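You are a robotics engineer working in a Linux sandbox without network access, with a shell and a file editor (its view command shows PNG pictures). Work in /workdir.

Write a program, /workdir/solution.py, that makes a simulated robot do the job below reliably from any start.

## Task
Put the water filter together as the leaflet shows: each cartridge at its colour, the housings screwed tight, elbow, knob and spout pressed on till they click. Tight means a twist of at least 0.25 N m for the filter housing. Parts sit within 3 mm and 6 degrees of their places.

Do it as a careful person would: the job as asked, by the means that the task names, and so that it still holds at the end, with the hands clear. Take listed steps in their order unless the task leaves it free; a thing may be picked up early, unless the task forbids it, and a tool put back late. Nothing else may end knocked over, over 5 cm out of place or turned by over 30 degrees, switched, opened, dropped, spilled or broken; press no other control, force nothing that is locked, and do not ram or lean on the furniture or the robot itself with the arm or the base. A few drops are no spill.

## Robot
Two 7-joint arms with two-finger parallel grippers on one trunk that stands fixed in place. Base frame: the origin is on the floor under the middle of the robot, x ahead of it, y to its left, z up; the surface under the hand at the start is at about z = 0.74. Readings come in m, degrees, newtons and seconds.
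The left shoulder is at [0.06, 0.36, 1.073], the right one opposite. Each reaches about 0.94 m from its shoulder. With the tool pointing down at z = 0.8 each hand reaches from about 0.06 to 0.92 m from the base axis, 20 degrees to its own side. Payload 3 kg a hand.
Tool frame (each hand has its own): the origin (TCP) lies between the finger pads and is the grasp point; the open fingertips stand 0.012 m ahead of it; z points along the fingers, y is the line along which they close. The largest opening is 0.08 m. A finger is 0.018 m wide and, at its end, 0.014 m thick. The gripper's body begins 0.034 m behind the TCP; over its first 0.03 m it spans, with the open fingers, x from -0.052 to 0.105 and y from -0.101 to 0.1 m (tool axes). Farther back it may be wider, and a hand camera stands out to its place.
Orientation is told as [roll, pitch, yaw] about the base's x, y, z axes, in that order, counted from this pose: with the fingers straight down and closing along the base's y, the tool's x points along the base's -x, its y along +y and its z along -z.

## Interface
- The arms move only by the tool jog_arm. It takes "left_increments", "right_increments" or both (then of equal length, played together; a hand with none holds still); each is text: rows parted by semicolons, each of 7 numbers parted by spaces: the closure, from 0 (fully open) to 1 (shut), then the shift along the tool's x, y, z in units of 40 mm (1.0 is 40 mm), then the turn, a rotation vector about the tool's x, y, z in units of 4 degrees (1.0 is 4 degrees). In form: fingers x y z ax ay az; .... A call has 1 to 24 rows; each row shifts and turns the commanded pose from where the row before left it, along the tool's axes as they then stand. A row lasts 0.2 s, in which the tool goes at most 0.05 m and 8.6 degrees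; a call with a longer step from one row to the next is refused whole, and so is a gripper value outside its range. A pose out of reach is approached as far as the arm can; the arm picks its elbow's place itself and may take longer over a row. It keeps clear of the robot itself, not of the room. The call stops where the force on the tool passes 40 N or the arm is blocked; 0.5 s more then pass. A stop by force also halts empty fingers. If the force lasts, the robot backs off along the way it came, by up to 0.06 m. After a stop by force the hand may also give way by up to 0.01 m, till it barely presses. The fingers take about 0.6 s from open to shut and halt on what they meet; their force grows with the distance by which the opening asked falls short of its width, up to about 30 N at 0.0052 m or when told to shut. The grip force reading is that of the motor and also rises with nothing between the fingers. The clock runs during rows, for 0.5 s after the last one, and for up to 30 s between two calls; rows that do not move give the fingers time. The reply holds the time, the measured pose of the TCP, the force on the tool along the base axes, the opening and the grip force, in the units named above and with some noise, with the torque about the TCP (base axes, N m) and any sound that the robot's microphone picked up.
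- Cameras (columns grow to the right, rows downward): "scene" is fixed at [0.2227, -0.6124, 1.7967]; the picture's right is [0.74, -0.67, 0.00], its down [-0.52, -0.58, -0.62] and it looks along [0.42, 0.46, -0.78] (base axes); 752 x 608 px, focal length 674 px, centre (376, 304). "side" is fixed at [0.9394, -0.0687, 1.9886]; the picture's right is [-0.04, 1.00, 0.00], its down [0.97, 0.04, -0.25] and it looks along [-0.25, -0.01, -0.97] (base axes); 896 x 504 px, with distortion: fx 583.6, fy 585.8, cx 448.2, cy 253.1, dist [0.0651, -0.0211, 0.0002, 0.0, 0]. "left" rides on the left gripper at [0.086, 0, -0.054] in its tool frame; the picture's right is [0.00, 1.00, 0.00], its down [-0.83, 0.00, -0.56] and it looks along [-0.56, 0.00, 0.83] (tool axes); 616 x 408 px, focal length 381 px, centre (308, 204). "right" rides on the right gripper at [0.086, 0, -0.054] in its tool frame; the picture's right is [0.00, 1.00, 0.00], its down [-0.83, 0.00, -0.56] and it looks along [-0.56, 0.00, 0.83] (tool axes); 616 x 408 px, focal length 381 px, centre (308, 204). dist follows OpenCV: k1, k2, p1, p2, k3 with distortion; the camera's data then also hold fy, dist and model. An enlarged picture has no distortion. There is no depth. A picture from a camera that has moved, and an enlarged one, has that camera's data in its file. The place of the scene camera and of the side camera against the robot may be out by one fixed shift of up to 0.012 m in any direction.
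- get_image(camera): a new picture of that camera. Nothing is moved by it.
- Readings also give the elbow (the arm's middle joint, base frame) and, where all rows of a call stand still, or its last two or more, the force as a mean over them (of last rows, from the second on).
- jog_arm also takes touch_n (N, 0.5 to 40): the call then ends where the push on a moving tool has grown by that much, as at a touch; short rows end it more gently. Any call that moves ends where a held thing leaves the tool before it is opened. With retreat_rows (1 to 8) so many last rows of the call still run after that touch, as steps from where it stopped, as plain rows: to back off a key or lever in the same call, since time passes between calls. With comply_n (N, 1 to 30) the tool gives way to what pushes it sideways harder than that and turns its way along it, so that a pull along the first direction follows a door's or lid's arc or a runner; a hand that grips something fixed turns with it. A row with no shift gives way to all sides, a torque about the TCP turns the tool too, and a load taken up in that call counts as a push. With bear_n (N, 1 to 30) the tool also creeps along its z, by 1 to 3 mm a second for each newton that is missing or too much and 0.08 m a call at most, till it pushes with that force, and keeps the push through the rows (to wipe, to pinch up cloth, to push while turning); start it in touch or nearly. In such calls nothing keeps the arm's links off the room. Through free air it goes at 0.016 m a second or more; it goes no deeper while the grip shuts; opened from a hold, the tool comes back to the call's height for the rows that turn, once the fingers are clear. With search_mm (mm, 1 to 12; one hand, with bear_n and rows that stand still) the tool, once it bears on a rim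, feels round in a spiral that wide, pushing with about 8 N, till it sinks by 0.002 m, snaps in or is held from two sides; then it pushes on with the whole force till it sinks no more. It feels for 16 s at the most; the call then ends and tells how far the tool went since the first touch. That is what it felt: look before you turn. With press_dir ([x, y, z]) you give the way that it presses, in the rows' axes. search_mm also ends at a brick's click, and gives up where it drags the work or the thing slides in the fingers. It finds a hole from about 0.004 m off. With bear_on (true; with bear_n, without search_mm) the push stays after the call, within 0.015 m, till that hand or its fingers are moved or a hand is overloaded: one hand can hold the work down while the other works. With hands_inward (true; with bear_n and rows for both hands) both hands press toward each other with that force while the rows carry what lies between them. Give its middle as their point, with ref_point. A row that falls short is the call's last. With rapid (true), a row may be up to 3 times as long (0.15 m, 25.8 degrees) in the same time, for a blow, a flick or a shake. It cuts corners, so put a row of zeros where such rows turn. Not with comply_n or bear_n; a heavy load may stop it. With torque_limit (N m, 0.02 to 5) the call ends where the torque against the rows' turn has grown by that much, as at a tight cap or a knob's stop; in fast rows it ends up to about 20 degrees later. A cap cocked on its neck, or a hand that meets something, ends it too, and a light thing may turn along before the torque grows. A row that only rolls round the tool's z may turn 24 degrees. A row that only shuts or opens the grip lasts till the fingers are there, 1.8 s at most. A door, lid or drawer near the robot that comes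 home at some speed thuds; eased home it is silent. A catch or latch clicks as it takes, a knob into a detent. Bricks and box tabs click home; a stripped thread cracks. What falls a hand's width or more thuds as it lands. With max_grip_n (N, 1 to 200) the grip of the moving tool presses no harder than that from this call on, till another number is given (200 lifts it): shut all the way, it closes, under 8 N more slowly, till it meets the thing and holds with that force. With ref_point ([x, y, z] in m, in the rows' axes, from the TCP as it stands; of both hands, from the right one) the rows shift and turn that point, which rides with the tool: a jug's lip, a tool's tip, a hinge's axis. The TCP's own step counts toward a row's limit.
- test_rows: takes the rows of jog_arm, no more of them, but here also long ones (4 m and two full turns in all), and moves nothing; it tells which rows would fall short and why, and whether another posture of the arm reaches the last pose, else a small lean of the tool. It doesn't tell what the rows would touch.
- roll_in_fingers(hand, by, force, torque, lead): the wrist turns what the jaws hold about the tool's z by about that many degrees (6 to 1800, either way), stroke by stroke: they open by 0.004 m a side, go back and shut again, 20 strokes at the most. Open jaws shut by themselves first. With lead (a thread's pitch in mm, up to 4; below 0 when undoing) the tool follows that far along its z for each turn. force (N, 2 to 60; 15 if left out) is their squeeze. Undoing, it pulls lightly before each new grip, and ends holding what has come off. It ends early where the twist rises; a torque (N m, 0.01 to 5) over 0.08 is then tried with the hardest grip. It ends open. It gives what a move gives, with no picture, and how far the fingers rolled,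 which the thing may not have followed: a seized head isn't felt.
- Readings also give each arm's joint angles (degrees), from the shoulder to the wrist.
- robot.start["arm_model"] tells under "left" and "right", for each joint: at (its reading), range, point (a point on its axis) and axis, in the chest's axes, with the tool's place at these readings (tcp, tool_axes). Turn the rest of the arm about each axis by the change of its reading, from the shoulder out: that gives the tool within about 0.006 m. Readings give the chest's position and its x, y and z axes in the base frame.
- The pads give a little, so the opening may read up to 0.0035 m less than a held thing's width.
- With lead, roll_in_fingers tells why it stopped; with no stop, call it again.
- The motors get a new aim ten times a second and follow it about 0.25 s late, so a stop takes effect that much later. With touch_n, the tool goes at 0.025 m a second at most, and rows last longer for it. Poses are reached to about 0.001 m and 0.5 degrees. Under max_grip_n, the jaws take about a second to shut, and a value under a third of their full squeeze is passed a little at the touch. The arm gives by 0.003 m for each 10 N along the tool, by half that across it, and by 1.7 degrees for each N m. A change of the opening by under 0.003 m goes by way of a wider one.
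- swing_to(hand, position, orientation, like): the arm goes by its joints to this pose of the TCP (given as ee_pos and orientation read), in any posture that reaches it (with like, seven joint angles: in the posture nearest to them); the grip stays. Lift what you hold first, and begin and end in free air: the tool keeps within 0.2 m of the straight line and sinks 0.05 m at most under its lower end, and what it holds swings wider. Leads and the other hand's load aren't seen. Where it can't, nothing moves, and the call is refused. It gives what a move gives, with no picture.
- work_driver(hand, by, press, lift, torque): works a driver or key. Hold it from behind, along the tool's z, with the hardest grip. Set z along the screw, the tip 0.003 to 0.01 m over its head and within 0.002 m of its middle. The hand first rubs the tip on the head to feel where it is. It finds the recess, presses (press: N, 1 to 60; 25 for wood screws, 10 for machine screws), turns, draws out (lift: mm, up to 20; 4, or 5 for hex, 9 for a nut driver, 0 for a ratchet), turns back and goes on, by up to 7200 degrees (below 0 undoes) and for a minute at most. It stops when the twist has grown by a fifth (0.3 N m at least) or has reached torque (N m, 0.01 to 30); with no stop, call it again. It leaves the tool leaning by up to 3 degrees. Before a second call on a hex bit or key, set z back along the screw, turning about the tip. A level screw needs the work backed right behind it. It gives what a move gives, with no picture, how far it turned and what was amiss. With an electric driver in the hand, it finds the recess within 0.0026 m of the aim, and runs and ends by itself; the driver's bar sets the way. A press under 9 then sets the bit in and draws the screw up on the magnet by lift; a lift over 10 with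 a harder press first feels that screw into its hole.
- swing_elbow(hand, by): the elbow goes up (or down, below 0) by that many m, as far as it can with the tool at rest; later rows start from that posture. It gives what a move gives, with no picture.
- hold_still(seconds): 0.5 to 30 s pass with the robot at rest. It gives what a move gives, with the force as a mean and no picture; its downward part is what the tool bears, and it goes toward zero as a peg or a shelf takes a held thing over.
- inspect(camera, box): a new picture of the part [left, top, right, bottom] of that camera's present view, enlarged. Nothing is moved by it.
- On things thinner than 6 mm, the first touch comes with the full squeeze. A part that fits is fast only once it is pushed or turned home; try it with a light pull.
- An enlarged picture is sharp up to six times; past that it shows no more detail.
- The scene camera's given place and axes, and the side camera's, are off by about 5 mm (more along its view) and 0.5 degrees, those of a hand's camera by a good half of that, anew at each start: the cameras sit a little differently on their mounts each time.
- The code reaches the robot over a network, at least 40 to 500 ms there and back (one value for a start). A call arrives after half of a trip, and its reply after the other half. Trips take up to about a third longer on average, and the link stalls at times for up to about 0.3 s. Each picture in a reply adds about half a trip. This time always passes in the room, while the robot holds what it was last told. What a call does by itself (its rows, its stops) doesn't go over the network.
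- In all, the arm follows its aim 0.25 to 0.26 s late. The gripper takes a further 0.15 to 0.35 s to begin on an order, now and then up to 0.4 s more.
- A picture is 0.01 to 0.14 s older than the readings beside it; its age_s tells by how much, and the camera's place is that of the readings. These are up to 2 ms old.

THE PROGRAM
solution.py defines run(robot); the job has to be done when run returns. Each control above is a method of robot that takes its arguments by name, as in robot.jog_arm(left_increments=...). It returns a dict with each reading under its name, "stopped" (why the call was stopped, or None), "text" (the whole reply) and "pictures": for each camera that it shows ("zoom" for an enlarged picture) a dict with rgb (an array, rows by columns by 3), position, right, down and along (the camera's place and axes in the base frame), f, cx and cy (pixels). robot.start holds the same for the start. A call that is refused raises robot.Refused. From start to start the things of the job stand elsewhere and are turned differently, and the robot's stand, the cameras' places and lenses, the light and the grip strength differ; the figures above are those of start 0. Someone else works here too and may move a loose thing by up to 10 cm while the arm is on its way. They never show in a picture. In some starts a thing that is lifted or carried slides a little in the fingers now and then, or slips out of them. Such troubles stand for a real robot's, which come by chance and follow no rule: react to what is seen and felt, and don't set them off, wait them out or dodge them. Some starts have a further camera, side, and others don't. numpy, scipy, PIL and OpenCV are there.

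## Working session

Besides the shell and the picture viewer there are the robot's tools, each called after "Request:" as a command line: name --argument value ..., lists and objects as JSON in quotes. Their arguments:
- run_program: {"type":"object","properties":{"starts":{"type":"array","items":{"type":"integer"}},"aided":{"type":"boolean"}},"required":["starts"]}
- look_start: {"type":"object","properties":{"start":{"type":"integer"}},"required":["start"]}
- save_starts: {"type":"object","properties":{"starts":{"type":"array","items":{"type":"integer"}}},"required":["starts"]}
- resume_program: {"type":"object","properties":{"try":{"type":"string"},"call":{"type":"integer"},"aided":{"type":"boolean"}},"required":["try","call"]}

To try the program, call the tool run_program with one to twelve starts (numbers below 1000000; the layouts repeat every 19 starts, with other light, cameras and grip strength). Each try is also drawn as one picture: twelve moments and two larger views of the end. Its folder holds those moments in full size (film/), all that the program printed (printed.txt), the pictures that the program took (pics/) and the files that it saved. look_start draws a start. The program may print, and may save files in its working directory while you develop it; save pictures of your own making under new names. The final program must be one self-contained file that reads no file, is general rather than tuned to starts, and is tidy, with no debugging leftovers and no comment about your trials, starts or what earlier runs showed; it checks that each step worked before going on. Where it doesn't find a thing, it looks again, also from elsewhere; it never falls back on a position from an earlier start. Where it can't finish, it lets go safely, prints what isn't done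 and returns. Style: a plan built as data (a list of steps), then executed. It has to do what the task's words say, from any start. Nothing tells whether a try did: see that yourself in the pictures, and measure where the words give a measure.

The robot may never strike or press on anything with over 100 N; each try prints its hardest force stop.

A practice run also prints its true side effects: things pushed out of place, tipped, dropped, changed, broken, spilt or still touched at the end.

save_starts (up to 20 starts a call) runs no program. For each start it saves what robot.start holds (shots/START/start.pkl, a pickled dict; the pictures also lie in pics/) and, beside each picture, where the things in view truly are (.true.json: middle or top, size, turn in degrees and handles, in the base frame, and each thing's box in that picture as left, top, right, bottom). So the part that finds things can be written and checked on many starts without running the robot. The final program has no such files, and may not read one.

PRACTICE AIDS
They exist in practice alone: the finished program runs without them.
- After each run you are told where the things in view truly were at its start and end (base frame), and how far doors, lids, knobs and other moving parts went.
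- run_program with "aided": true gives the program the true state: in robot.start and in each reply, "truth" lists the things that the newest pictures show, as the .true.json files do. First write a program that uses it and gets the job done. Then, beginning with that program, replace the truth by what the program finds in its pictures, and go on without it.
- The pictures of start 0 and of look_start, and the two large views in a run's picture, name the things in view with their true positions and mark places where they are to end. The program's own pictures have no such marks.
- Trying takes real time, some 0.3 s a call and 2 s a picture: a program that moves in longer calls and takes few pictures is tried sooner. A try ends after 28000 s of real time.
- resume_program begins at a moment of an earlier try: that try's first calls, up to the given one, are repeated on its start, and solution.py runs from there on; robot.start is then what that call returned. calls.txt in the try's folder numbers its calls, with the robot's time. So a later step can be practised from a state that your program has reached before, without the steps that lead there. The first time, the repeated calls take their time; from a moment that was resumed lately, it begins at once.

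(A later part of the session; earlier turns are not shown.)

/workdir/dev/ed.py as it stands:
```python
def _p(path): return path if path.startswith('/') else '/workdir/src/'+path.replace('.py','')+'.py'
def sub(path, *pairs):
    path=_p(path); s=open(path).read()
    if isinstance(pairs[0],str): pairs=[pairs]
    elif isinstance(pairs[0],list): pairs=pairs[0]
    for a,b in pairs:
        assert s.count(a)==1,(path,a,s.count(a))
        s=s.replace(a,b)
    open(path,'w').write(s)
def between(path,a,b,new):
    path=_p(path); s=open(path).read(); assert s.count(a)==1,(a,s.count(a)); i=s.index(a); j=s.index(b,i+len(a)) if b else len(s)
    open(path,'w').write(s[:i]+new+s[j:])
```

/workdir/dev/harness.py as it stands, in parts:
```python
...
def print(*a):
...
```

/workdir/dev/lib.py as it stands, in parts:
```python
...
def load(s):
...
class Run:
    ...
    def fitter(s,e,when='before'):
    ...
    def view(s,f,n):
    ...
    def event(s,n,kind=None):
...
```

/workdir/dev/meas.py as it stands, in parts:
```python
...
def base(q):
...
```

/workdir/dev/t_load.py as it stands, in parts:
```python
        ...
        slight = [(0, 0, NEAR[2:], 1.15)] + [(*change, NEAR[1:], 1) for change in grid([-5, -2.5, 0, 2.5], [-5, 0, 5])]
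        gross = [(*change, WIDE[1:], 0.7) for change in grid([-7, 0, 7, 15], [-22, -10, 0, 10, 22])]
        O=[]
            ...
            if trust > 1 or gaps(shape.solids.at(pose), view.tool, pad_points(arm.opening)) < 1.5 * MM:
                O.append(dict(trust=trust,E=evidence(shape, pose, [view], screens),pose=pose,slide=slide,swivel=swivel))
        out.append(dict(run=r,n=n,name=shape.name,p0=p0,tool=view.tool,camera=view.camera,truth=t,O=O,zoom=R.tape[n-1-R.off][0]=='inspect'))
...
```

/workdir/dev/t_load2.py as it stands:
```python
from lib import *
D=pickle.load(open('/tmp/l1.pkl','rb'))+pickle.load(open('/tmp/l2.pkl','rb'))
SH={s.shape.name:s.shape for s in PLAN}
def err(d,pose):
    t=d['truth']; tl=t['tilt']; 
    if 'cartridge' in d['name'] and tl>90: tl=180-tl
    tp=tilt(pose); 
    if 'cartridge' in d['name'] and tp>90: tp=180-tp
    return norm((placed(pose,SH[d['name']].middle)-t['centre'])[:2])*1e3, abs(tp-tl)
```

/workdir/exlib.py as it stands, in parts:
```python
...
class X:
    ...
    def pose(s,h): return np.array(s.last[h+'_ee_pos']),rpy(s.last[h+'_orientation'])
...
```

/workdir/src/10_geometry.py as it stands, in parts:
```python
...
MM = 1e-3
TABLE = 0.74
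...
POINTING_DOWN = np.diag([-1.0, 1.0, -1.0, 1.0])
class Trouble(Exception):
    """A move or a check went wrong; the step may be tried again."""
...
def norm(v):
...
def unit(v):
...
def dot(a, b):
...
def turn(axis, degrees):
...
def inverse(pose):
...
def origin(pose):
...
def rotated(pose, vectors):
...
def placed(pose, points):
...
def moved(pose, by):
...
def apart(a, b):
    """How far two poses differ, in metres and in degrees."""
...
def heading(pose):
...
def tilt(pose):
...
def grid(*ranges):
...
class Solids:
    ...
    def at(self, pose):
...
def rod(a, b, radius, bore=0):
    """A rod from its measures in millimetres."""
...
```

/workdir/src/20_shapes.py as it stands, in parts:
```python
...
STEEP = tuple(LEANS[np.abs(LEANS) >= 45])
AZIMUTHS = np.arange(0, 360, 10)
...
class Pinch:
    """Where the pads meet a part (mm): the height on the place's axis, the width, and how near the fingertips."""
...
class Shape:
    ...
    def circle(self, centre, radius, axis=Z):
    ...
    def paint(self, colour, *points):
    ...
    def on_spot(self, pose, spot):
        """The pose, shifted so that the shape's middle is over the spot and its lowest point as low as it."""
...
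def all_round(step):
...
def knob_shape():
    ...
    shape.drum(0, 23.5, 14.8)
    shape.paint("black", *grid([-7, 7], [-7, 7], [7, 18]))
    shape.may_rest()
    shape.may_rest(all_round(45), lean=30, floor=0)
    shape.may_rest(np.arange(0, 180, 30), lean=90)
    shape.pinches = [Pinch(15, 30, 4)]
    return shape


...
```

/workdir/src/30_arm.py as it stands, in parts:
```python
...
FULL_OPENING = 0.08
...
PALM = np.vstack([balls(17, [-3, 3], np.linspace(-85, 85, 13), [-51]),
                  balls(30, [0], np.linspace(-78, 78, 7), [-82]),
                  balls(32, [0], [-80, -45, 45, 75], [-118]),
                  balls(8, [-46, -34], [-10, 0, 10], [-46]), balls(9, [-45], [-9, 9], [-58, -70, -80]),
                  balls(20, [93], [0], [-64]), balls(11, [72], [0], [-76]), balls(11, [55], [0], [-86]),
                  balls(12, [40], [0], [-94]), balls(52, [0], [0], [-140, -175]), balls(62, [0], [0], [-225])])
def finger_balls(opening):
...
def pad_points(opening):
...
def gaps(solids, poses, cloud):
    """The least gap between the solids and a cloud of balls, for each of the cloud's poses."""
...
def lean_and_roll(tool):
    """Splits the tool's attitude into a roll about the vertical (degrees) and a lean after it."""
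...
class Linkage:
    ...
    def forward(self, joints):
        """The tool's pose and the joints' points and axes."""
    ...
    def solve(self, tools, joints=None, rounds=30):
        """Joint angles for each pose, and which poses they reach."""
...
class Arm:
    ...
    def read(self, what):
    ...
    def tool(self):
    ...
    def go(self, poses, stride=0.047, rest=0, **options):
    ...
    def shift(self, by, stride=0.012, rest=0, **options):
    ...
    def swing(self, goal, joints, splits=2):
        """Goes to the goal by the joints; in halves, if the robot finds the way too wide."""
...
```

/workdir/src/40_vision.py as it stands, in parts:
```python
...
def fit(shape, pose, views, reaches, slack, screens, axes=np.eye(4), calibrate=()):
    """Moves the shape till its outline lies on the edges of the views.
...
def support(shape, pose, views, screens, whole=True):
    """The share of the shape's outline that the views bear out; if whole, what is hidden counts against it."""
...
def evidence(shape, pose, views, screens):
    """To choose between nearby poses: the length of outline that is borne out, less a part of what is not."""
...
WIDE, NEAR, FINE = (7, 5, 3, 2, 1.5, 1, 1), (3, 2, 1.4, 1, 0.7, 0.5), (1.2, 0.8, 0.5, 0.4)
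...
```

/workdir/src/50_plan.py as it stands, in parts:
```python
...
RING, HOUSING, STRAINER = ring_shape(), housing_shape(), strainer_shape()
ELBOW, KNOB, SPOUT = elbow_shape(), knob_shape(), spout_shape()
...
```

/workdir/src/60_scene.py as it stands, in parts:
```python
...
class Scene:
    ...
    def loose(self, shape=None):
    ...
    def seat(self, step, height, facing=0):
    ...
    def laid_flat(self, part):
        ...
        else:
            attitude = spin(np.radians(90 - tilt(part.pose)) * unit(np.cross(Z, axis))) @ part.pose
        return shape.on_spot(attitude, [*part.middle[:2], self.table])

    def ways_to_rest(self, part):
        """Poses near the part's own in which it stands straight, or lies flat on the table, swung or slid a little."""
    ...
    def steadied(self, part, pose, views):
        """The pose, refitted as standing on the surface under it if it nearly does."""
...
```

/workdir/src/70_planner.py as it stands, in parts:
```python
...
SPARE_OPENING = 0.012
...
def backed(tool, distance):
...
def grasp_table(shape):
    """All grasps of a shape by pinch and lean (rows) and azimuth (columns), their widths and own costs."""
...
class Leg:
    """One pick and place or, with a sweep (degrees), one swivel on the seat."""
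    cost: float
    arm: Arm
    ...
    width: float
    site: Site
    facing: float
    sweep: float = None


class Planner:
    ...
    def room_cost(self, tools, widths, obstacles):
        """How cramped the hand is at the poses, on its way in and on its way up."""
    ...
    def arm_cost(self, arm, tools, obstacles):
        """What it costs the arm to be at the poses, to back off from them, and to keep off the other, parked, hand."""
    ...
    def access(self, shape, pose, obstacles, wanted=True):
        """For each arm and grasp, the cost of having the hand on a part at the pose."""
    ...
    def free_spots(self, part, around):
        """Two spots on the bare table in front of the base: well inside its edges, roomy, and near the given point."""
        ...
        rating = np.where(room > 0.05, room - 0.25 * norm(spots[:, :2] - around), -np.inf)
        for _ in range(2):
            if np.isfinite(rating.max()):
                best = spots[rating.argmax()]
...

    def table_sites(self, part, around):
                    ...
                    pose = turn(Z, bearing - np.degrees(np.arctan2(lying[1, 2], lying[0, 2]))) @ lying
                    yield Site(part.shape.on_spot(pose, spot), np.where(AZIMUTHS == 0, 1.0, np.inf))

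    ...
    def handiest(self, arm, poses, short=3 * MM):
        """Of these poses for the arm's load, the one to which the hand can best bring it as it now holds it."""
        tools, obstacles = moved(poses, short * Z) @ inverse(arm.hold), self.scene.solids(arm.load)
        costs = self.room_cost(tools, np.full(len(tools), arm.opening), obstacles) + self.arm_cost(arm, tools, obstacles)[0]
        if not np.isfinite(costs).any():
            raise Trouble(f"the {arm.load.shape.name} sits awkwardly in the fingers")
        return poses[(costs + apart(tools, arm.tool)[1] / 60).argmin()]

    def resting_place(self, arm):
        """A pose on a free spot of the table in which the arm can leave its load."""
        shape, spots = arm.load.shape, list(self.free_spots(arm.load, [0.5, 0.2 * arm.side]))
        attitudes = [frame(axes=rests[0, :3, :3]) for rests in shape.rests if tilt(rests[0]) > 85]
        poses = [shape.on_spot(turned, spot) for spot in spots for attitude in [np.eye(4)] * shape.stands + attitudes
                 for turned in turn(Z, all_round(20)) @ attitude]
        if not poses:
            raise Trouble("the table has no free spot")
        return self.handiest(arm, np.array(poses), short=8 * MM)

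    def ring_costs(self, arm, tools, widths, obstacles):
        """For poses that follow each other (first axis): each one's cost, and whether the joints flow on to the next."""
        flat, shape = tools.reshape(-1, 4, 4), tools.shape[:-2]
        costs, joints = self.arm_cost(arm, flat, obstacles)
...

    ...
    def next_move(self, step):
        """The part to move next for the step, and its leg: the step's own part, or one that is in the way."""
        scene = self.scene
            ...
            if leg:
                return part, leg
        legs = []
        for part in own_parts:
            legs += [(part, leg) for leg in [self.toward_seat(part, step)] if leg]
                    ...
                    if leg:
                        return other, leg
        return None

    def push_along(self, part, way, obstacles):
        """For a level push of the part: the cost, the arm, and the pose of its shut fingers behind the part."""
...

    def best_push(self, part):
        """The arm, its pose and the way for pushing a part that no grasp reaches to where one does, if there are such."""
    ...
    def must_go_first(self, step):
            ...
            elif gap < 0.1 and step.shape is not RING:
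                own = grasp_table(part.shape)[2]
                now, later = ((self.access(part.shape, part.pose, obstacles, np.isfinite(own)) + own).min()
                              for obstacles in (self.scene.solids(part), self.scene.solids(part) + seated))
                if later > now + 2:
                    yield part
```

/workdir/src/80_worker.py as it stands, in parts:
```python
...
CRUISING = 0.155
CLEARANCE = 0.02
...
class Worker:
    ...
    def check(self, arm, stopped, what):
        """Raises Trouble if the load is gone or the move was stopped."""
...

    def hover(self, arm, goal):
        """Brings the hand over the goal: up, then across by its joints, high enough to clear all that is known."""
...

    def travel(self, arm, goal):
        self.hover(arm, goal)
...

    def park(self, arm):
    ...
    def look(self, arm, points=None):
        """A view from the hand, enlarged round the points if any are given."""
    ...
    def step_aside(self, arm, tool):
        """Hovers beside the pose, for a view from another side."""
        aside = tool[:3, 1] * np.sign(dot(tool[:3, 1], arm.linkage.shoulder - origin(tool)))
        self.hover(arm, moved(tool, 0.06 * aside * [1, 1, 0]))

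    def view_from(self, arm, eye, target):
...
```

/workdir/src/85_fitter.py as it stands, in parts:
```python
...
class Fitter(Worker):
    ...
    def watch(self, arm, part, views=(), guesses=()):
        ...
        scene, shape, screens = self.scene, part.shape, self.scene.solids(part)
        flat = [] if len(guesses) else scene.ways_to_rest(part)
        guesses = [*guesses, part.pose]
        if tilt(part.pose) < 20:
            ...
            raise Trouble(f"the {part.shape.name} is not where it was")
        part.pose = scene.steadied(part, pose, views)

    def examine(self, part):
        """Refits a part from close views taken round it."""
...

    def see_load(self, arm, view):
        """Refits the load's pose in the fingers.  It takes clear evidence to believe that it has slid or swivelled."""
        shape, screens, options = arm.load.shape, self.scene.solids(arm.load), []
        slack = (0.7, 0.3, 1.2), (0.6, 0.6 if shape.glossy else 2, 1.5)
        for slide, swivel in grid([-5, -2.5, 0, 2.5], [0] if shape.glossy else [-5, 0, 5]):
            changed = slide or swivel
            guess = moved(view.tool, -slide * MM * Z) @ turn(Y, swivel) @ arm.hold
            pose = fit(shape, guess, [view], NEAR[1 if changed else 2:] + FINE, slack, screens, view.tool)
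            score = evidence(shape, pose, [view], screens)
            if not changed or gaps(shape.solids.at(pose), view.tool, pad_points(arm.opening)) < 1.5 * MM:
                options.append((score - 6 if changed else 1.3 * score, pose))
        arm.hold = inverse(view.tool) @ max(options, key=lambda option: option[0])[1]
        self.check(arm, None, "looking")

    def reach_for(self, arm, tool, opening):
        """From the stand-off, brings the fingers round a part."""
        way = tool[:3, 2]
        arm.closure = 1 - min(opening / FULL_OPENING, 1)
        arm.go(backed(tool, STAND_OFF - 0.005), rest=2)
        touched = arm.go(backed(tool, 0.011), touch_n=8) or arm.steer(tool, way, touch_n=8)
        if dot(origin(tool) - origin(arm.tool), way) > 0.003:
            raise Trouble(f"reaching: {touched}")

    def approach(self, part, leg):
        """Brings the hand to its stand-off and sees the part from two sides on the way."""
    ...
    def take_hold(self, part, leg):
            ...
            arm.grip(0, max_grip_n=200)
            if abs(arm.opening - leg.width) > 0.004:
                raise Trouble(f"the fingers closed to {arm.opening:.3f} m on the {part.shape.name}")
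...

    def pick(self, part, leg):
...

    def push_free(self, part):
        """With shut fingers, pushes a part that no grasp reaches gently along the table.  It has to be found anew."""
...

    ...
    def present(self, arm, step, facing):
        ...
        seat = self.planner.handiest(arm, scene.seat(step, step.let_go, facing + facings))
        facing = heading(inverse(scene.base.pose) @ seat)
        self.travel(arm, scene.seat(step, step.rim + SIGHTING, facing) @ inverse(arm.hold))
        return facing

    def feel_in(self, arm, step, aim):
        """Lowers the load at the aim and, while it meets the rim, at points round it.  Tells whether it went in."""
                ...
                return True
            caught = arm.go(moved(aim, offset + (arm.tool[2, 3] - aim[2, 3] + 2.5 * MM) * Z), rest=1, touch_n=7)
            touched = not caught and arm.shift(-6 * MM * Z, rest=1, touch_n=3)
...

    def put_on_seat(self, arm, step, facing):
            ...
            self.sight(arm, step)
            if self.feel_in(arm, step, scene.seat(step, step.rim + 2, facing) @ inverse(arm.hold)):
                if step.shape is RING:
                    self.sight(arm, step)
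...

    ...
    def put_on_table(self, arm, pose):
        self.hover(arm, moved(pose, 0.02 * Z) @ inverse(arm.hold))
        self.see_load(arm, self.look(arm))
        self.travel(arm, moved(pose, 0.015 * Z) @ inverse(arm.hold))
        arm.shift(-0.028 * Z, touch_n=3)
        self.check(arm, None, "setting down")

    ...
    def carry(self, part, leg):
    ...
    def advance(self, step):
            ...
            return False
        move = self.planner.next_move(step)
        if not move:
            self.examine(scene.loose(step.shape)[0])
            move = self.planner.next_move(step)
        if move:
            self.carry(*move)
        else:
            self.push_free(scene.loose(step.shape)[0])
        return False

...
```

View /workdir/view/a.png

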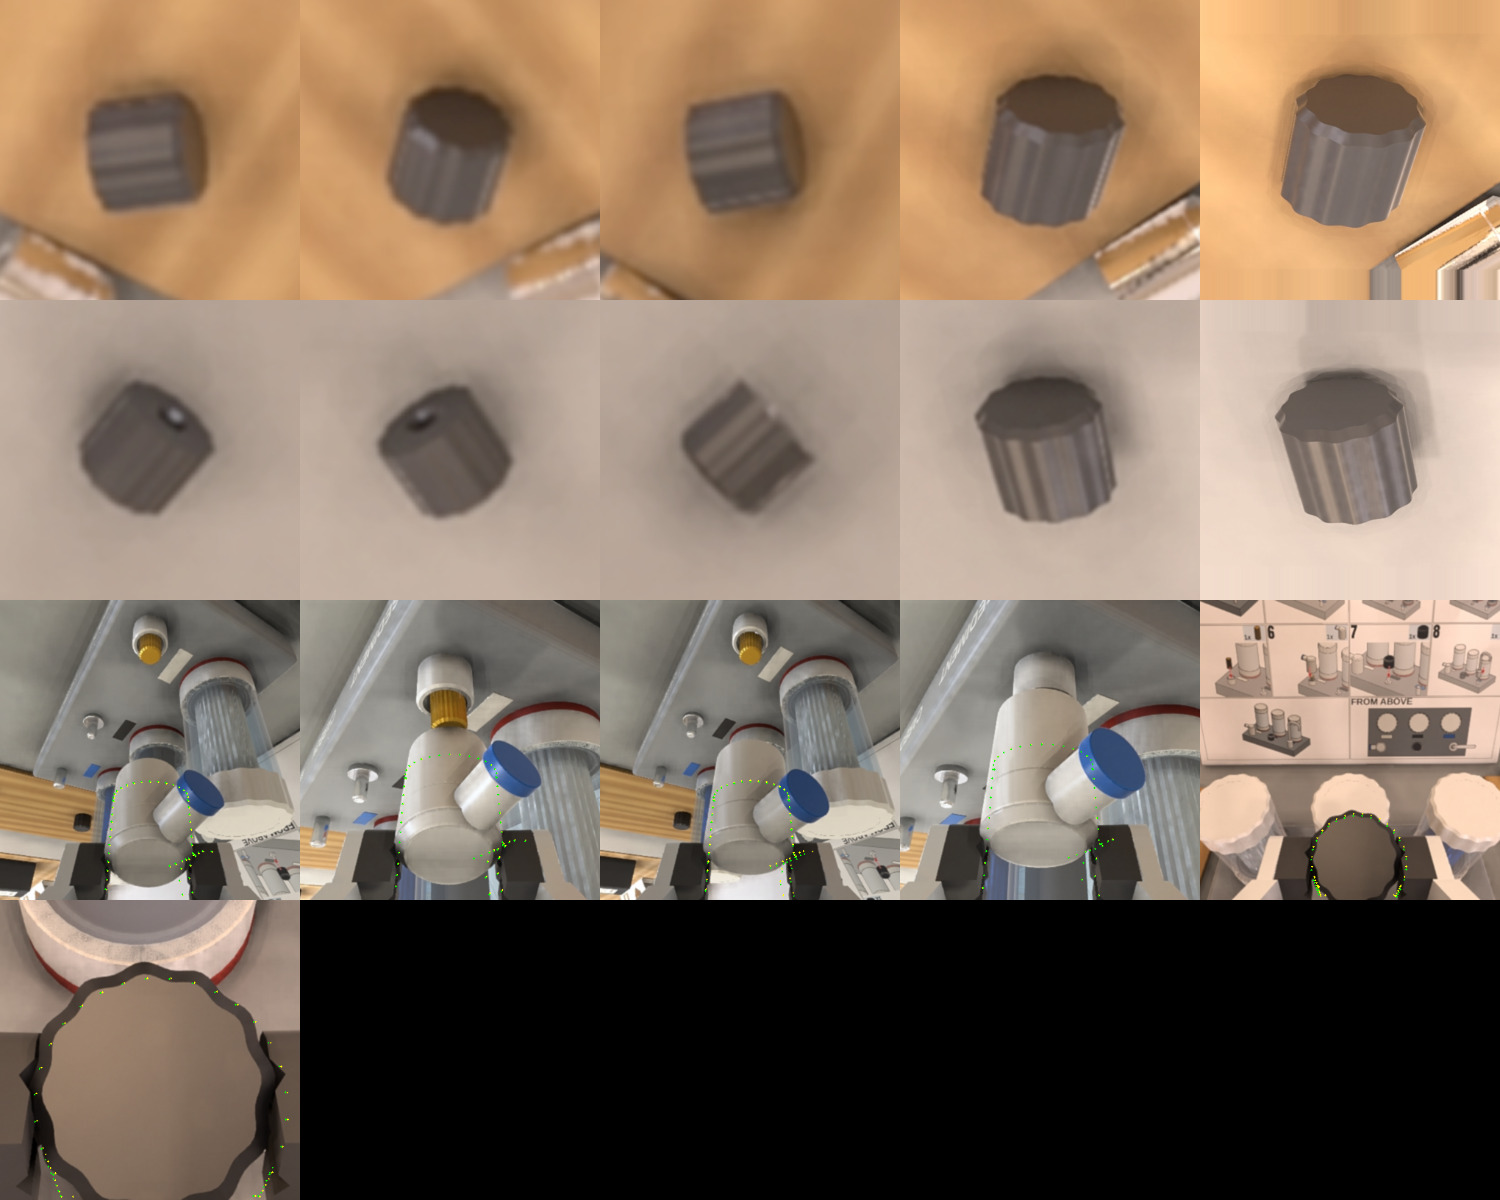

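```bash
cd /workdir/dev; export OMP_NUM_THREADS=1; sed -i 's/grid(\[-7, 0, 7, 15\], \[-22, -10, 0, 10, 22\])/grid([-7, 0, 7, 14, 21], [-24, -12, 0, 12, 24])/; s/slide=slide,swivel=swivel/slide=slide,swivel=swivel,S=support(shape,pose,[view],screens,whole=False)/' t_load.py
A=$(ls ../runs | grep -E "^02[2-4]_"); (python t_load.py /tmp/l1.pkl $(echo "$A" | awk 'NR%2') > /tmp/a.txt 2>&1 &) ; python t_load.py /tmp/l2.pkl $(echo "$A" | awk 'NR%2==0'); while pgrep -f t_load.py >/dev/null; do sleep 2; done; python - <<'EOF'
exec(open('/workdir/dev/t_load2.py').read())
print(len(D))
for d in D:
    O=d['O']; sl=max([o for o in O if o['trust']>=1],key=lambda o:1.3*o['E'] if o['trust']>1 else o['E']-6); G=[o for o in O if o['trust']<1]
    g=max(G,key=lambda o:o['E']) if G else None
    e=err(d,sl['pose']); ez=(placed(sl['pose'],SH[d['name']].middle)-d['truth']['centre'])[2]*1e3
    if (g and .7*g['E']-4>1.15*sl['E']) or sl['S']<.45 or (e[1]>5 and d['name']!='spout'):
        eg=err(d,g['pose']) if g else (0,0)
        print(d['run'][1:].replace('_start','.'),d['n'],d['name'][:9],'z' if d['zoom'] else 'w',f"slight S{sl['S']:.2f} E{sl['E']:.0f} {e[0]:.1f}/{ez:.0f}/{e[1]:.0f}",g and f"| gross S{g['S']:.2f} E{g['E']:.0f} {eg[0]:.1f}/{(placed(g['pose'],SH[d['name']].middle)-d['truth']['centre'])[2]*1e3:.0f}/{eg[1]:.0f}")
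EOF
sed -n 1,40p ../src/30_arm.py; grep -n "def gaps" -A14 ../src/10_geometry.py; grep -n "def unit" -A3 ../src/10_geometry.py
```

```text
571
22.14 795 spout w slight S0.79 E12 0.7/-3/1 | gross S0.68 E26 7.3/-1/11
22.14 840 spout z slight S0.66 E7 3.1/2/4 | gross S0.74 E20 2.4/-5/3
23.19 666 spout w slight S0.24 E2 13.6/20/10 None
23.24 498 strainer w slight S0.45 E9 2.3/-0/1 | gross S0.73 E21 2.2/-1/4
24.21 501 elbow w slight S0.29 E0 0.8/8/8 | gross S0.76 E19 0.8/0/0
24.21 504 elbow z slight S0.34 E2 0.5/9/7 | gross S0.76 E38 0.6/1/0
24.21 645 spout w slight S0.16 E2 26.2/-2/6 None
24.23 649 spout w slight S0.62 E3 6.4/-3/1 | gross S0.47 E12 5.9/-1/17
24.29 590 strainer w slight S0.55 E16 0.7/2/5 | gross S0.75 E24 2.9/1/1
24.29 593 strainer z slight S0.63 E21 0.9/1/5 | gross S0.72 E24 1.3/0/1
24.29 622 elbow w slight S0.28 E1 2.4/18/25 | gross S0.80 E30 0.7/1/1
24.29 625 elbow z slight S0.29 E1 3.0/18/24 | gross S0.77 E40 1.4/1/0
24.29 660 elbow w slight S0.35 E1 3.4/18/24 | gross S0.79 E29 0.7/0/0
24.29 663 elbow z slight S0.33 E1 3.0/19/24 | gross S0.79 E43 1.3/2/1
24.29 699 elbow w slight S0.34 E1 2.8/19/24 | gross S0.78 E27 1.3/1/1
24.29 729 elbow w slight S0.17 E0 3.1/20/12 | gross S0.76 E27 1.1/1/0
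24.29 732 elbow z slight S0.20 E0 3.7/20/13 | gross S0.78 E40 1.3/0/0
24.29 814 knob w slight S0.56 E9 3.9/0/16 | gross S0.78 E14 4.9/-15/8
24.29 817 knob z slight S0.52 E2 4.3/0/16 | gross S0.61 E2 2.2/-7/9
24.29 856 knob w slight S0.57 E8 3.6/0/15 | gross S0.65 E12 1.8/-6/7
24.29 859 knob z slight S0.54 E1 3.7/1/14 | gross S0.58 E2 3.8/3/4
24.29 899 knob w slight S0.51 E13 1.7/3/13 | gross S0.77 E20 1.8/-2/15

# -------------------------------------------------------------------------------------------- arms

FULL_OPENING = 0.08
CAMERA_MOUNT = frame([0.086, 0, -0.054], np.array([[0, 1, 0], [-0.8272, 0, -0.5619], [-0.5619, 0, 0.8272]]).T)


def balls(radius, xs, ys, zs):
    centres = grid(xs, ys, zs)
    return np.column_stack([centres, np.full(len(centres), radius)]) * MM


FINGER = np.vstack([balls(3, [-6, 0, 6], [3, 11], [9]), balls(5, [-4.5, 4.5], [5, 9.5], [2.5, -5]),
                    balls(8, [-3, 3], [14], [-14]), balls(8, [-3, 3], [18], [-24])])
PALM = np.vstack([balls(17, [-3, 3], np.linspace(-85, 85, 13), [-51]),
                  balls(30, [0], np.linspace(-78, 78, 7), [-82]),
                  balls(32, [0], [-80, -45, 45, 75], [-118]),
                  balls(8, [-46, -34], [-10, 0, 10], [-46]), balls(9, [-45], [-9, 9], [-58, -70, -80]),
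                  balls(20, [93], [0], [-64]), balls(11, [72], [0], [-76]), balls(11, [55], [0], [-86]),
                  balls(12, [40], [0], [-94]), balls(52, [0], [0], [-140, -175]), balls(62, [0], [0], [-225])])


def finger_balls(opening):
    one = FINGER + [0, opening / 2, 0, 0]
    return np.vstack([one, one * [1, -1, 1, 1]])


def pad_points(opening):
    return balls(0, np.linspace(-8, 8, 5), [opening / 2 / MM], np.linspace(-8, 10, 5))


def gaps(solids, poses, cloud):
    """The least gap between the solids and a cloud of balls, for each of the cloud's poses."""
    return (solids.distance(placed(poses, cloud[:, :3])) - cloud[:, 3]).min(-1)


def lean_and_roll(tool):
    """Splits the tool's attitude into a roll about the vertical (degrees) and a lean after it."""
    attitude = tool @ POINTING_DOWN
    roll = heading(attitude)
34:def unit(v):
35-    v = np.asarray(v, float)
36-    return v / (norm(v)[..., None] + 1e-12)
37-
```

```bash
cd /workdir/dev; export OMP_NUM_THREADS=1; python - <<'EOF'
from ed import *
sub('70_planner','''    def push_along(self''','''    def rough_grasp(self, part):
        """The arm, its pose and the width for pinching a cornered part anyhow, just to get it out; or None."""
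        solids, obstacles = part.shape.solids.at(part.pose), self.scene.solids(part)
        leans = turn(X, [-15, 0, 15])[:, None] @ turn(Y, np.arange(-50, 51, 10))
        attitudes = (turn(Z, all_round(10))[:, None, None] @ leans @ POINTING_DOWN).reshape(-1, 4, 4)
        options = [(np.inf,)]
        for a, b, radius, _ in [rod for rod in solids.rods if norm(rod[1] - rod[0]) > 0.015]:
            for share, depth, extra in grid([0.25, 0.5, 0.75], [0.004, 0.008], [-0.003, 0.004, 0.012]):
                width = min(2 * radius + extra, FULL_OPENING - SPARE_OPENING)
                tools = backed(moved(attitudes, a + share * (b - a)), depth)
                skew = np.abs(tools[:, :3, 1] @ unit(b - a))
                for things, cloud in (solids, finger_balls(width + SPARE_OPENING)), (solids + obstacles, PALM):
                    clear = (gaps(things, tools, cloud) > 1.5 * MM) & (skew < 0.7)
                    tools, skew = tools[clear], skew[clear]
                    if not len(tools):
                        break
                else:
                    costs = self.room_cost(tools, np.full(len(tools), width), obstacles) + 2 * skew ** 2
                    costs += 30 * norm((origin(tools) - part.middle)[:, :2]) + 0.3 * (0.008 - depth) / 0.004 * -1
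                    best = np.argsort(costs)[:min(np.isfinite(costs).sum(), 40)]
                    for arm in self.arms if len(best) else []:
                        totals = costs[best] + self.arm_cost(arm, tools[best], obstacles)[0]
                        options.append((totals.min(), arm, tools[best][totals.argmin()], width))
        return min(options, key=lambda option: option[0])[1:] or None

    def push_along(self''')
EOF
python - <<'EOF'
from lib import *
R=Run('024_start30')
for n,k in ((204,'look_for_lost'),(520,'watch')):
    e=R.event(n,k); f=R.fitter(e,'after'); part=next(p for p in f.scene.parts if p.shape is STRAINER)
    print(part.middle*1e3,part.pose[:3,2]*100,origin(f.scene.leaflet.pose)*1e3, gaps(f.scene.solids(part),part.pose,STRAINER.skin)*1e3)
    t0=time.time(); g=f.planner.rough_grasp(part); print(time.time()-t0, g and (g[0].name,origin(g[1])*1e3,g[1][:3,2]*100,lean_and_roll(g[1])[1],g[2]*1e3,f.planner.room_cost(g[1][None],np.array([g[2]]),f.scene.solids(part))))
    t0=time.time(); g=f.planner.best_push(part); print('push',time.time()-t0, g and (g[0].name,origin(g[1])*1e3,g[1][:3,2]*100,g[2]*100))
    own=grasp_table(STRAINER)[2]
    for flip in (np.eye(4),STRAINER.upside_down): print((f.planner.access(STRAINER,part.pose@flip,f.scene.solids(part),np.isfinite(own))+own).min())
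EOF
```

```text
[871.3 -18.5 747.6] [88.8 44.9 10.1] [890.3 -21.4 742.2] -0.7906723767518997
0.5305666923522949 ('right', array([861.6, -23.7, 753.8]), array([ 43.3,  25. , -86.6]), np.float64(-149.99999999999997), np.float64(10.000000000000002), array([2.7]))
push 0.9443540573120117 None
inf
inf
[871.1 -18.8 746.6] [89.5 44.7  0. ] [890.3 -21.4 742.2] -0.09564869105815887
0.35284924507141113 None
push 0.9310247898101807 None
inf
inf
```

```bash
cd /workdir/dev; export OMP_NUM_THREADS=1; python - <<'EOF'
from ed import *
between('70_planner','''    def rough_grasp(self''','''    def push_along(self''','''    def rough_leg(self, part):
        """The leg, if there is one, that pinches a cornered part anyhow, just to get it out."""
        solids, obstacles = part.shape.solids.at(part.pose), self.scene.solids(part)
        leans = turn(X, [-15, 0, 15])[:, None] @ turn(Y, np.arange(-50, 51, 10))
        attitudes, legs = (turn(Z, all_round(6))[:, None, None] @ leans @ POINTING_DOWN).reshape(-1, 4, 4), []
        for a, b, radius, _ in (piece for piece in solids.rods if norm(piece[1] - piece[0]) > 0.015):
            for share, depth, extra in grid([0.2, 0.5, 0.8], [0.003, 0.008], [-0.003, 0.004, 0.011]):
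                width = min(2 * radius + extra, FULL_OPENING - SPARE_OPENING)
                tools = backed(moved(attitudes, a + share * (b - a)), depth)
                tools = tools[(np.abs(tools[:, :3, 1] @ unit(b - a)) < 0.7) & (gaps(solids, tools, PALM) > 3 * MM)
                              & (gaps(solids, tools, finger_balls(width + SPARE_OPENING)) > 1.5 * MM)]
                costs = (self.room_cost(tools, np.full(len(tools), width), obstacles) + 2 * (tools[:, :3, 1] @ unit(b - a)) ** 2
                         + 30 * norm((origin(tools) - part.middle)[:, :2]) + 60 * depth)
                best = np.argsort(costs)[:min(np.isfinite(costs).sum(), 40)]
                for arm in self.arms if len(best) else []:
                    totals = costs[best] + self.arm_cost(arm, tools[best], obstacles)[0]
                    legs.append(Leg(totals.min(), arm, part.pose, inverse(part.pose) @ tools[best[totals.argmin()]], width))
        return min((leg for leg in legs if np.isfinite(leg.cost)), key=lambda leg: leg.cost, default=None)

''')
sub('70_planner',[('''    """One pick and place or, with a sweep (degrees), one swivel on the seat."""''','''    """One pick and place; with a sweep (degrees), a swivel on the seat; without a site, a rough pick out of a corner."""'''),
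('''    site: Site
    facing: float
''','''    site: Site = None
    facing: float = 0
'''),
('''np.where(AZIMUTHS == 0, 1.0, np.inf))''','''np.where((AZIMUTHS == 0) | (tilt(part.pose) > 135), 1.0, np.inf))'''),
('''        """The part to move next for the step, and its leg: the step's own part, or one that is in the way."""''',
 '''        """The part to move next (the step's own, or one that is in the way), and its leg unless it is cornered."""'''),
('''            if leg:
                return part, leg
        legs = []''','''            if leg or self.rough_leg(part) or self.best_push(part):
                return part, leg
        legs = []'''),
('''                        return other, leg
        return None''','''                        return other, leg
        return own_parts[0], None'''),
('''                own = grasp_table(part.shape)[2]
                now, later = ((self.access(part.shape, part.pose, obstacles, np.isfinite(own)) + own).min()
                              for obstacles in (self.scene.solids(part), self.scene.solids(part) + seated))
                if later > now + 2:''','''                own, fixtures = grasp_table(part.shape)[2], self.scene.solids(*self.scene.loose())
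                now, later = ((self.access(part.shape, part.pose, obstacles, np.isfinite(own)) + own).min()
                              for obstacles in (fixtures, fixtures + seated))
                if later >= now + 2:'''),
('''        """Of these poses for the arm's load, the one to which the hand can best bring it as it now holds it."""''',
 '''        """Of these poses for the arm's load, the one to which the hand can best bring it as it now holds it, or None."""'''),
('''        if not np.isfinite(costs).any():
            raise Trouble(f"the {arm.load.shape.name} sits awkwardly in the fingers")
        return poses[(costs + apart(tools, arm.tool)[1] / 60).argmin()]''','''        return poses[(costs + apart(tools, arm.tool)[1] / 60).argmin()] if np.isfinite(costs).any() else None''')])
between('70_planner','''    def resting_place(self''','''    def ring_costs(''','''    def resting_place(self, arm):
        """A pose on a free spot of the table in which the arm can leave its load: at rest, or else as it now hangs."""
        shape, spots = arm.load.shape, list(self.free_spots(arm.load, [0.5, 0.2 * arm.side]))
        at_rest = [np.eye(4)] * shape.stands + [rests[0] for rests in shape.rests if tilt(rests[0]) > 85]
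        for attitudes in (at_rest, [arm.tool @ arm.hold]) if spots else ():
            poses = [shape.on_spot(turned, spot) for spot in spots for attitude in attitudes
                     for turned in turn(Z, all_round(20)) @ attitude]
            pose = self.handiest(arm, np.array(poses), short=8 * MM)
            if pose is not None:
                return pose
        raise Trouble("the table has no free spot")

''')
between('85_fitter','''    def see_load(self''','''    def reach_for(self''','''    def see_load(self, arm, view):
        """Refits the load's pose in the fingers.  It takes clear evidence to believe that it has slid or swivelled."""
        shape, screens = arm.load.shape, self.scene.solids(arm.load)

        def refit(slides, swivels, reaches, slack):
            guesses = [moved(view.tool, -slide * MM * Z) @ turn(Y, swivel) @ arm.hold for slide, swivel in grid(slides, swivels)]
            poses = [fit(shape, guess, [view], reaches + FINE, slack, screens, view.tool) for guess in guesses]
            pinched = [gaps(shape.solids.at(pose), view.tool, pad_points(arm.opening)) < 1.5 * MM for pose in poses]
            scores = np.array([evidence(shape, pose, [view], screens) for pose in poses]) * (len(poses) == 1 or pinched)
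            return scores.max(), poses[scores.argmax()]

        slack = (0.7, 0.3, 1.2), (0.6, 0.6 if shape.glossy else 2, 1.5)
        score, pose = refit([0], [0], NEAR[2:], slack)
        rival, shifted = refit([-5, -2.5, 0, 2.5], [0] if shape.glossy else [-5, 0, 5], NEAR[1:], slack)
        if rival > 1.3 * score + 6:
            pose = shifted
        if support(shape, pose, [view], screens, whole=False) < 0.42:
            rival, shifted = refit([-7, 0, 7, 14, 21], [-24, -12, 0, 12, 24], WIDE[1:], ((5, 0.4, 5), (1, 10, 2)))
            if rival > score + 10 and support(shape, shifted, [view], screens, whole=False) > 0.62:
                pose = shifted
        arm.hold = inverse(view.tool) @ pose
        self.check(arm, None, "looking")

''')
sub('85_fitter',[('''        flat = [] if len(guesses) else scene.ways_to_rest(part)
''','''        loose = not len(guesses)
        flat = scene.ways_to_rest(part) if loose else []
'''),
('''        part.pose = scene.steadied(part, pose, views)
''','''        if loose and shape is KNOB:
            flipped = pose @ shape.upside_down
            if evidence(shape, flipped, views, screens) > evidence(shape, pose, views, screens) + 1:
                pose = flipped
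        part.pose = scene.steadied(part, pose, views)
'''),
('''            if abs(arm.opening - leg.width) > 0.004:''','''            if abs(arm.opening - leg.width) > (0.004 if leg.site else 0.016):'''),
('''        facing = heading(inverse(scene.base.pose) @ seat)
''','''        if seat is None:
            raise Trouble(f"the {step.shape.name} sits awkwardly in the fingers")
        facing = heading(inverse(scene.base.pose) @ seat)
'''),
('''    def feel_in(self, arm, step, aim):''','''    def feel_in(self, arm, step, aim, spread):'''),
('''moved(aim, offset + (arm''','''moved(aim, spread * offset + (arm'''),
('''        for _ in range(2):
            facing = self.present''','''        for spread in 1, 1.55:
            facing = self.present'''),
('''@ inverse(arm.hold)):
                if step.shape is RING''','''@ inverse(arm.hold), spread):
                if step.shape is RING'''),
('''        self.hover(arm, moved(pose, 0.02 * Z) @ inverse(arm.hold))
        self.see_load(arm, self.look(arm))
        self.travel(arm, moved(pose, 0.015 * Z) @ inverse(arm.hold))
        arm.shift(-0.028 * Z, touch_n=3)''','''        self.hover(arm, moved(pose, 0.025 * Z) @ inverse(arm.hold))
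        self.see_load(arm, self.look(arm))
        self.travel(arm, moved(pose, 0.025 * Z) @ inverse(arm.hold))
        arm.shift(-0.038 * Z, touch_n=3)'''),
('''    def push_free(self, part):''','''    def lift_out(self, part, leg):
        """Takes a cornered part out with a rough pinch and sets it aside.  It has to be found anew."""
        self.planner.failed.append((leg.arm, leg.start @ leg.grasp))
        self.approach(part, leg)
        self.pick(part, leg)
        self.free_hand(leg.arm)

    def push_free(self, part):'''),
('''        move = self.planner.next_move(step)
        if not move:
            self.examine(scene.loose(step.shape)[0])
            move = self.planner.next_move(step)
        if move:
            self.carry(*move)
        else:
            self.push_free(scene.loose(step.shape)[0])
''','''        part, leg = self.planner.next_move(step)
        if not leg:
            self.examine(part)
            part, leg = self.planner.next_move(step)
        leg = leg or self.planner.rough_leg(part)
        if not leg:
            self.push_free(part)
        elif leg.site:
            self.carry(part, leg)
        else:
            self.lift_out(part, leg)
''')])
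sub('20_shapes',[('''    shape.paint("black", *grid([-7, 7], [-7, 7], [7, 18]))
''','''    shape.circle((0, 0, 0), 4.3)
    shape.paint("black", *grid([-7, 7], [-7, 7], [6, 17.5]))
'''),
('''    shape.pinches = [Pinch(15, 30, 4)]''','''    shape.pinches = [Pinch(15, 30, 4), Pinch(15, 30, 4, cost=1.5, place=shape.upside_down, leans=STEEP)]''')])
sub('60_scene','unit(np.cross(Z, axis))) @ part.pose','unit(np.cross(Z, axis + 1e-4 * X))) @ part.pose')
between('80_worker','''    def hover(self''','''    def travel(self''','''    def course(self, arm, goal):
        """The lowest crossing to over the goal that clears all that is known, or else the roomiest.

        Returns its two ends, the posture at the far one, and whether it is tighter in between than at either.
        """
        postures = np.array([arm.joints, arm.linkage.solve(goal[None])[0][0]])
        cloud, obstacles, ends, courses = arm.cloud(), self.scene.solids(arm.load), np.array([arm.tool, goal]), []
        hanging = (rotated(ends, cloud[:, :3])[..., 2] - cloud[:, 3]).min()
        for height in TABLE + CRUISING - hanging + np.arange(0, 0.2, 0.03):
            ends[:, 2, 3] = np.maximum(ends[:, 2, 3], height)
            postures, reached = arm.linkage.solve(ends, postures)
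            way = arm.linkage.forward(np.linspace(*postures, 24))[0]
            clear = gaps(obstacles, way, cloud)
            pinched = clear.min() < min(0.006, clear[0] - 2 * MM, clear[-1] - 2 * MM)
            courses.append((min(clear.min(), CLEARANCE), -height,
                            *np.where(reached[:, None, None], ends, way[[0, -1]]), postures[1], pinched))
            if clear.min() >= min(CLEARANCE, 0.8 * clear[0], 0.8 * clear[-1]):
                break
        return max(courses, key=lambda option: option[:2])[2:]

    def hover(self, arm, goal):
        """Brings the hand over the goal: up, then across by its joints; by way of its home, if the way is tight."""
        for other in self.arms:
            if other is not arm and apart(other.tool, other.home)[0] > 0.1 and goal is not arm.home:
                self.park(other)
        over_here, over_there, posture, tight = self.course(arm, goal)
        if tight and goal is not arm.home:
            self.park(arm)
            over_here, over_there, posture, _ = self.course(arm, goal)
        if apart(arm.tool, over_here)[0] > 0.008:
            self.check(arm, arm.go(over_here, 0.03), "rising")
        self.check(arm, arm.swing(over_there, posture), "crossing")

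''')
sub('80_worker','''        aside = tool[:3, 1] * np.sign(dot(tool[:3, 1], arm.linkage.shoulder - origin(tool)))
        self.hover(arm, moved(tool, 0.06 * aside * [1, 1, 0]))
''','''        inward = unit((arm.linkage.shoulder - origin(tool)) * [1, 1, 0])
        aside = tool[:3, 1] * np.sign(dot(tool[:3, 1], inward)) * [1, 1, 0]
        poses = moved(tool, 0.06 * np.array([aside, -aside, inward]))
        room = gaps(self.scene.room, moved(poses, 0.1 * Z), arm.cloud())
        self.hover(arm, poses[np.minimum(room, 1.5 * CLEARANCE).argmax()])
''')
EOF
cat t_plan.py; grep -n "def distance" -A32 ../src/10_geometry.py
```

```text
from lib import *
for s in map(int,sys.argv[1:]):
    st=pickle.load(open(f'/workdir/shots/{s}/start.pkl','rb')); rob=types.SimpleNamespace(start=st)
    arms=[Arm(rob,n,dict(st)) for n in('left','right')]
    sc=scene_of(s); pl=Planner(sc,arms); out=[]; t0=time.time()
    for step in PLAN:
        for k in range(6):
            if not sc.loose(step.shape): out.append(f'{step.shape.name}:MISSING'); break
            mv=pl.next_move(step)
            if not mv: out.append(f'{step.shape.name}:FAIL'); break
            part,leg=mv
            G,W,O=grasp_table(part.shape); r,c=np.argwhere(np.abs(G-leg.grasp).max((2,3))<1e-9)[0]
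            pk=leg.start@leg.grasp; pt=leg.site.pose@turn(Z,leg.facing)@leg.grasp
            fin=leg.site.final and leg.site.step is step; sw='' if leg.sweep is None else f'~{leg.sweep:.0f}'
            out.append(f"{part.shape.name[:3]}{sw}{'' if fin else '>seat' if leg.site.step else '>stand' if tilt(leg.site.pose)<5 else '>lie'}:{leg.arm.name[0]} p{r//len(LEANS)} a{LEANS[r%len(LEANS)]} t{180-tilt(pk):.0f} r{lean_and_roll(pk)[1]:.0f}/{lean_and_roll(pt)[1]:.0f} c{leg.cost:.1f}")
            part.pose=leg.site.pose@turn(Z,leg.facing)
            if leg.site.step and not fin: part.pose=sc.seat(step,step.home+2,leg.facing)
            if fin: part.step=step; part.pose=sc.seat(step,step.home,leg.facing); break
    print(s,f'{time.time()-t0:.0f}s',' | '.join(out),flush=True)
136:    def distance(self, points, horizon=0.1):
137-        """Signed distance from each point to the nearest solid, up to the horizon."""
138-        flat = np.ascontiguousarray(points.reshape(-1, 3).T, np.float32)
139-        nearest = np.full(flat.shape[1], horizon, np.float32)
140-        if not flat.size:
141-            return nearest.reshape(points.shape[:-1])
142-        low, high = flat.min(1) - horizon, flat.max(1) + horizon
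143-        for a, b, radius, bore in self.rods:
144-            if (np.minimum(a, b) - radius > high).any() or (np.maximum(a, b) + radius < low).any():
145-                continue
146-            offset = flat - np.float32((a + b) / 2)[:, None]
147-            along = np.float32(unit(b - a)) @ offset
148-            side = np.sqrt(np.maximum(np.einsum("ij,ij->j", offset, offset) - along ** 2, 0)) - np.float32(radius)
149-            if bore:
150-                side = np.maximum(side, np.float32(bore - radius) - side)
151-            end = np.abs(along) - np.float32(norm(b - a) / 2)
152-            outside = np.sqrt(np.maximum(side, 0) ** 2 + np.maximum(end, 0) ** 2)
153-            np.minimum(nearest, outside + np.minimum(np.maximum(side, end), 0), out=nearest)
154-        for box, half in self.boxes:
155-            span = np.abs(box[:3, :3]) @ half
156-            if (origin(box) - span > high).any() or (origin(box) + span < low).any():
157-                continue
158-            over = np.abs(np.float32(box[:3, :3].T) @ (flat - np.float32(origin(box))[:, None]))
159-            over -= np.float32(half)[:, None]
160-            inside = np.minimum(over.max(0), 0)
161-            np.maximum(over, 0, out=over)
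162-            np.minimum(nearest, np.sqrt(np.einsum("ij,ij->j", over, over)) + inside, out=nearest)
163-        return nearest.reshape(points.shape[:-1])
164-
165-    @cached_property
166-    def bounds(self):
167-        """A ball around each rod: centres and radii."""
168-        ends = np.array([rod[:2] for rod in self.rods]).reshape(-1, 2, 3)
```

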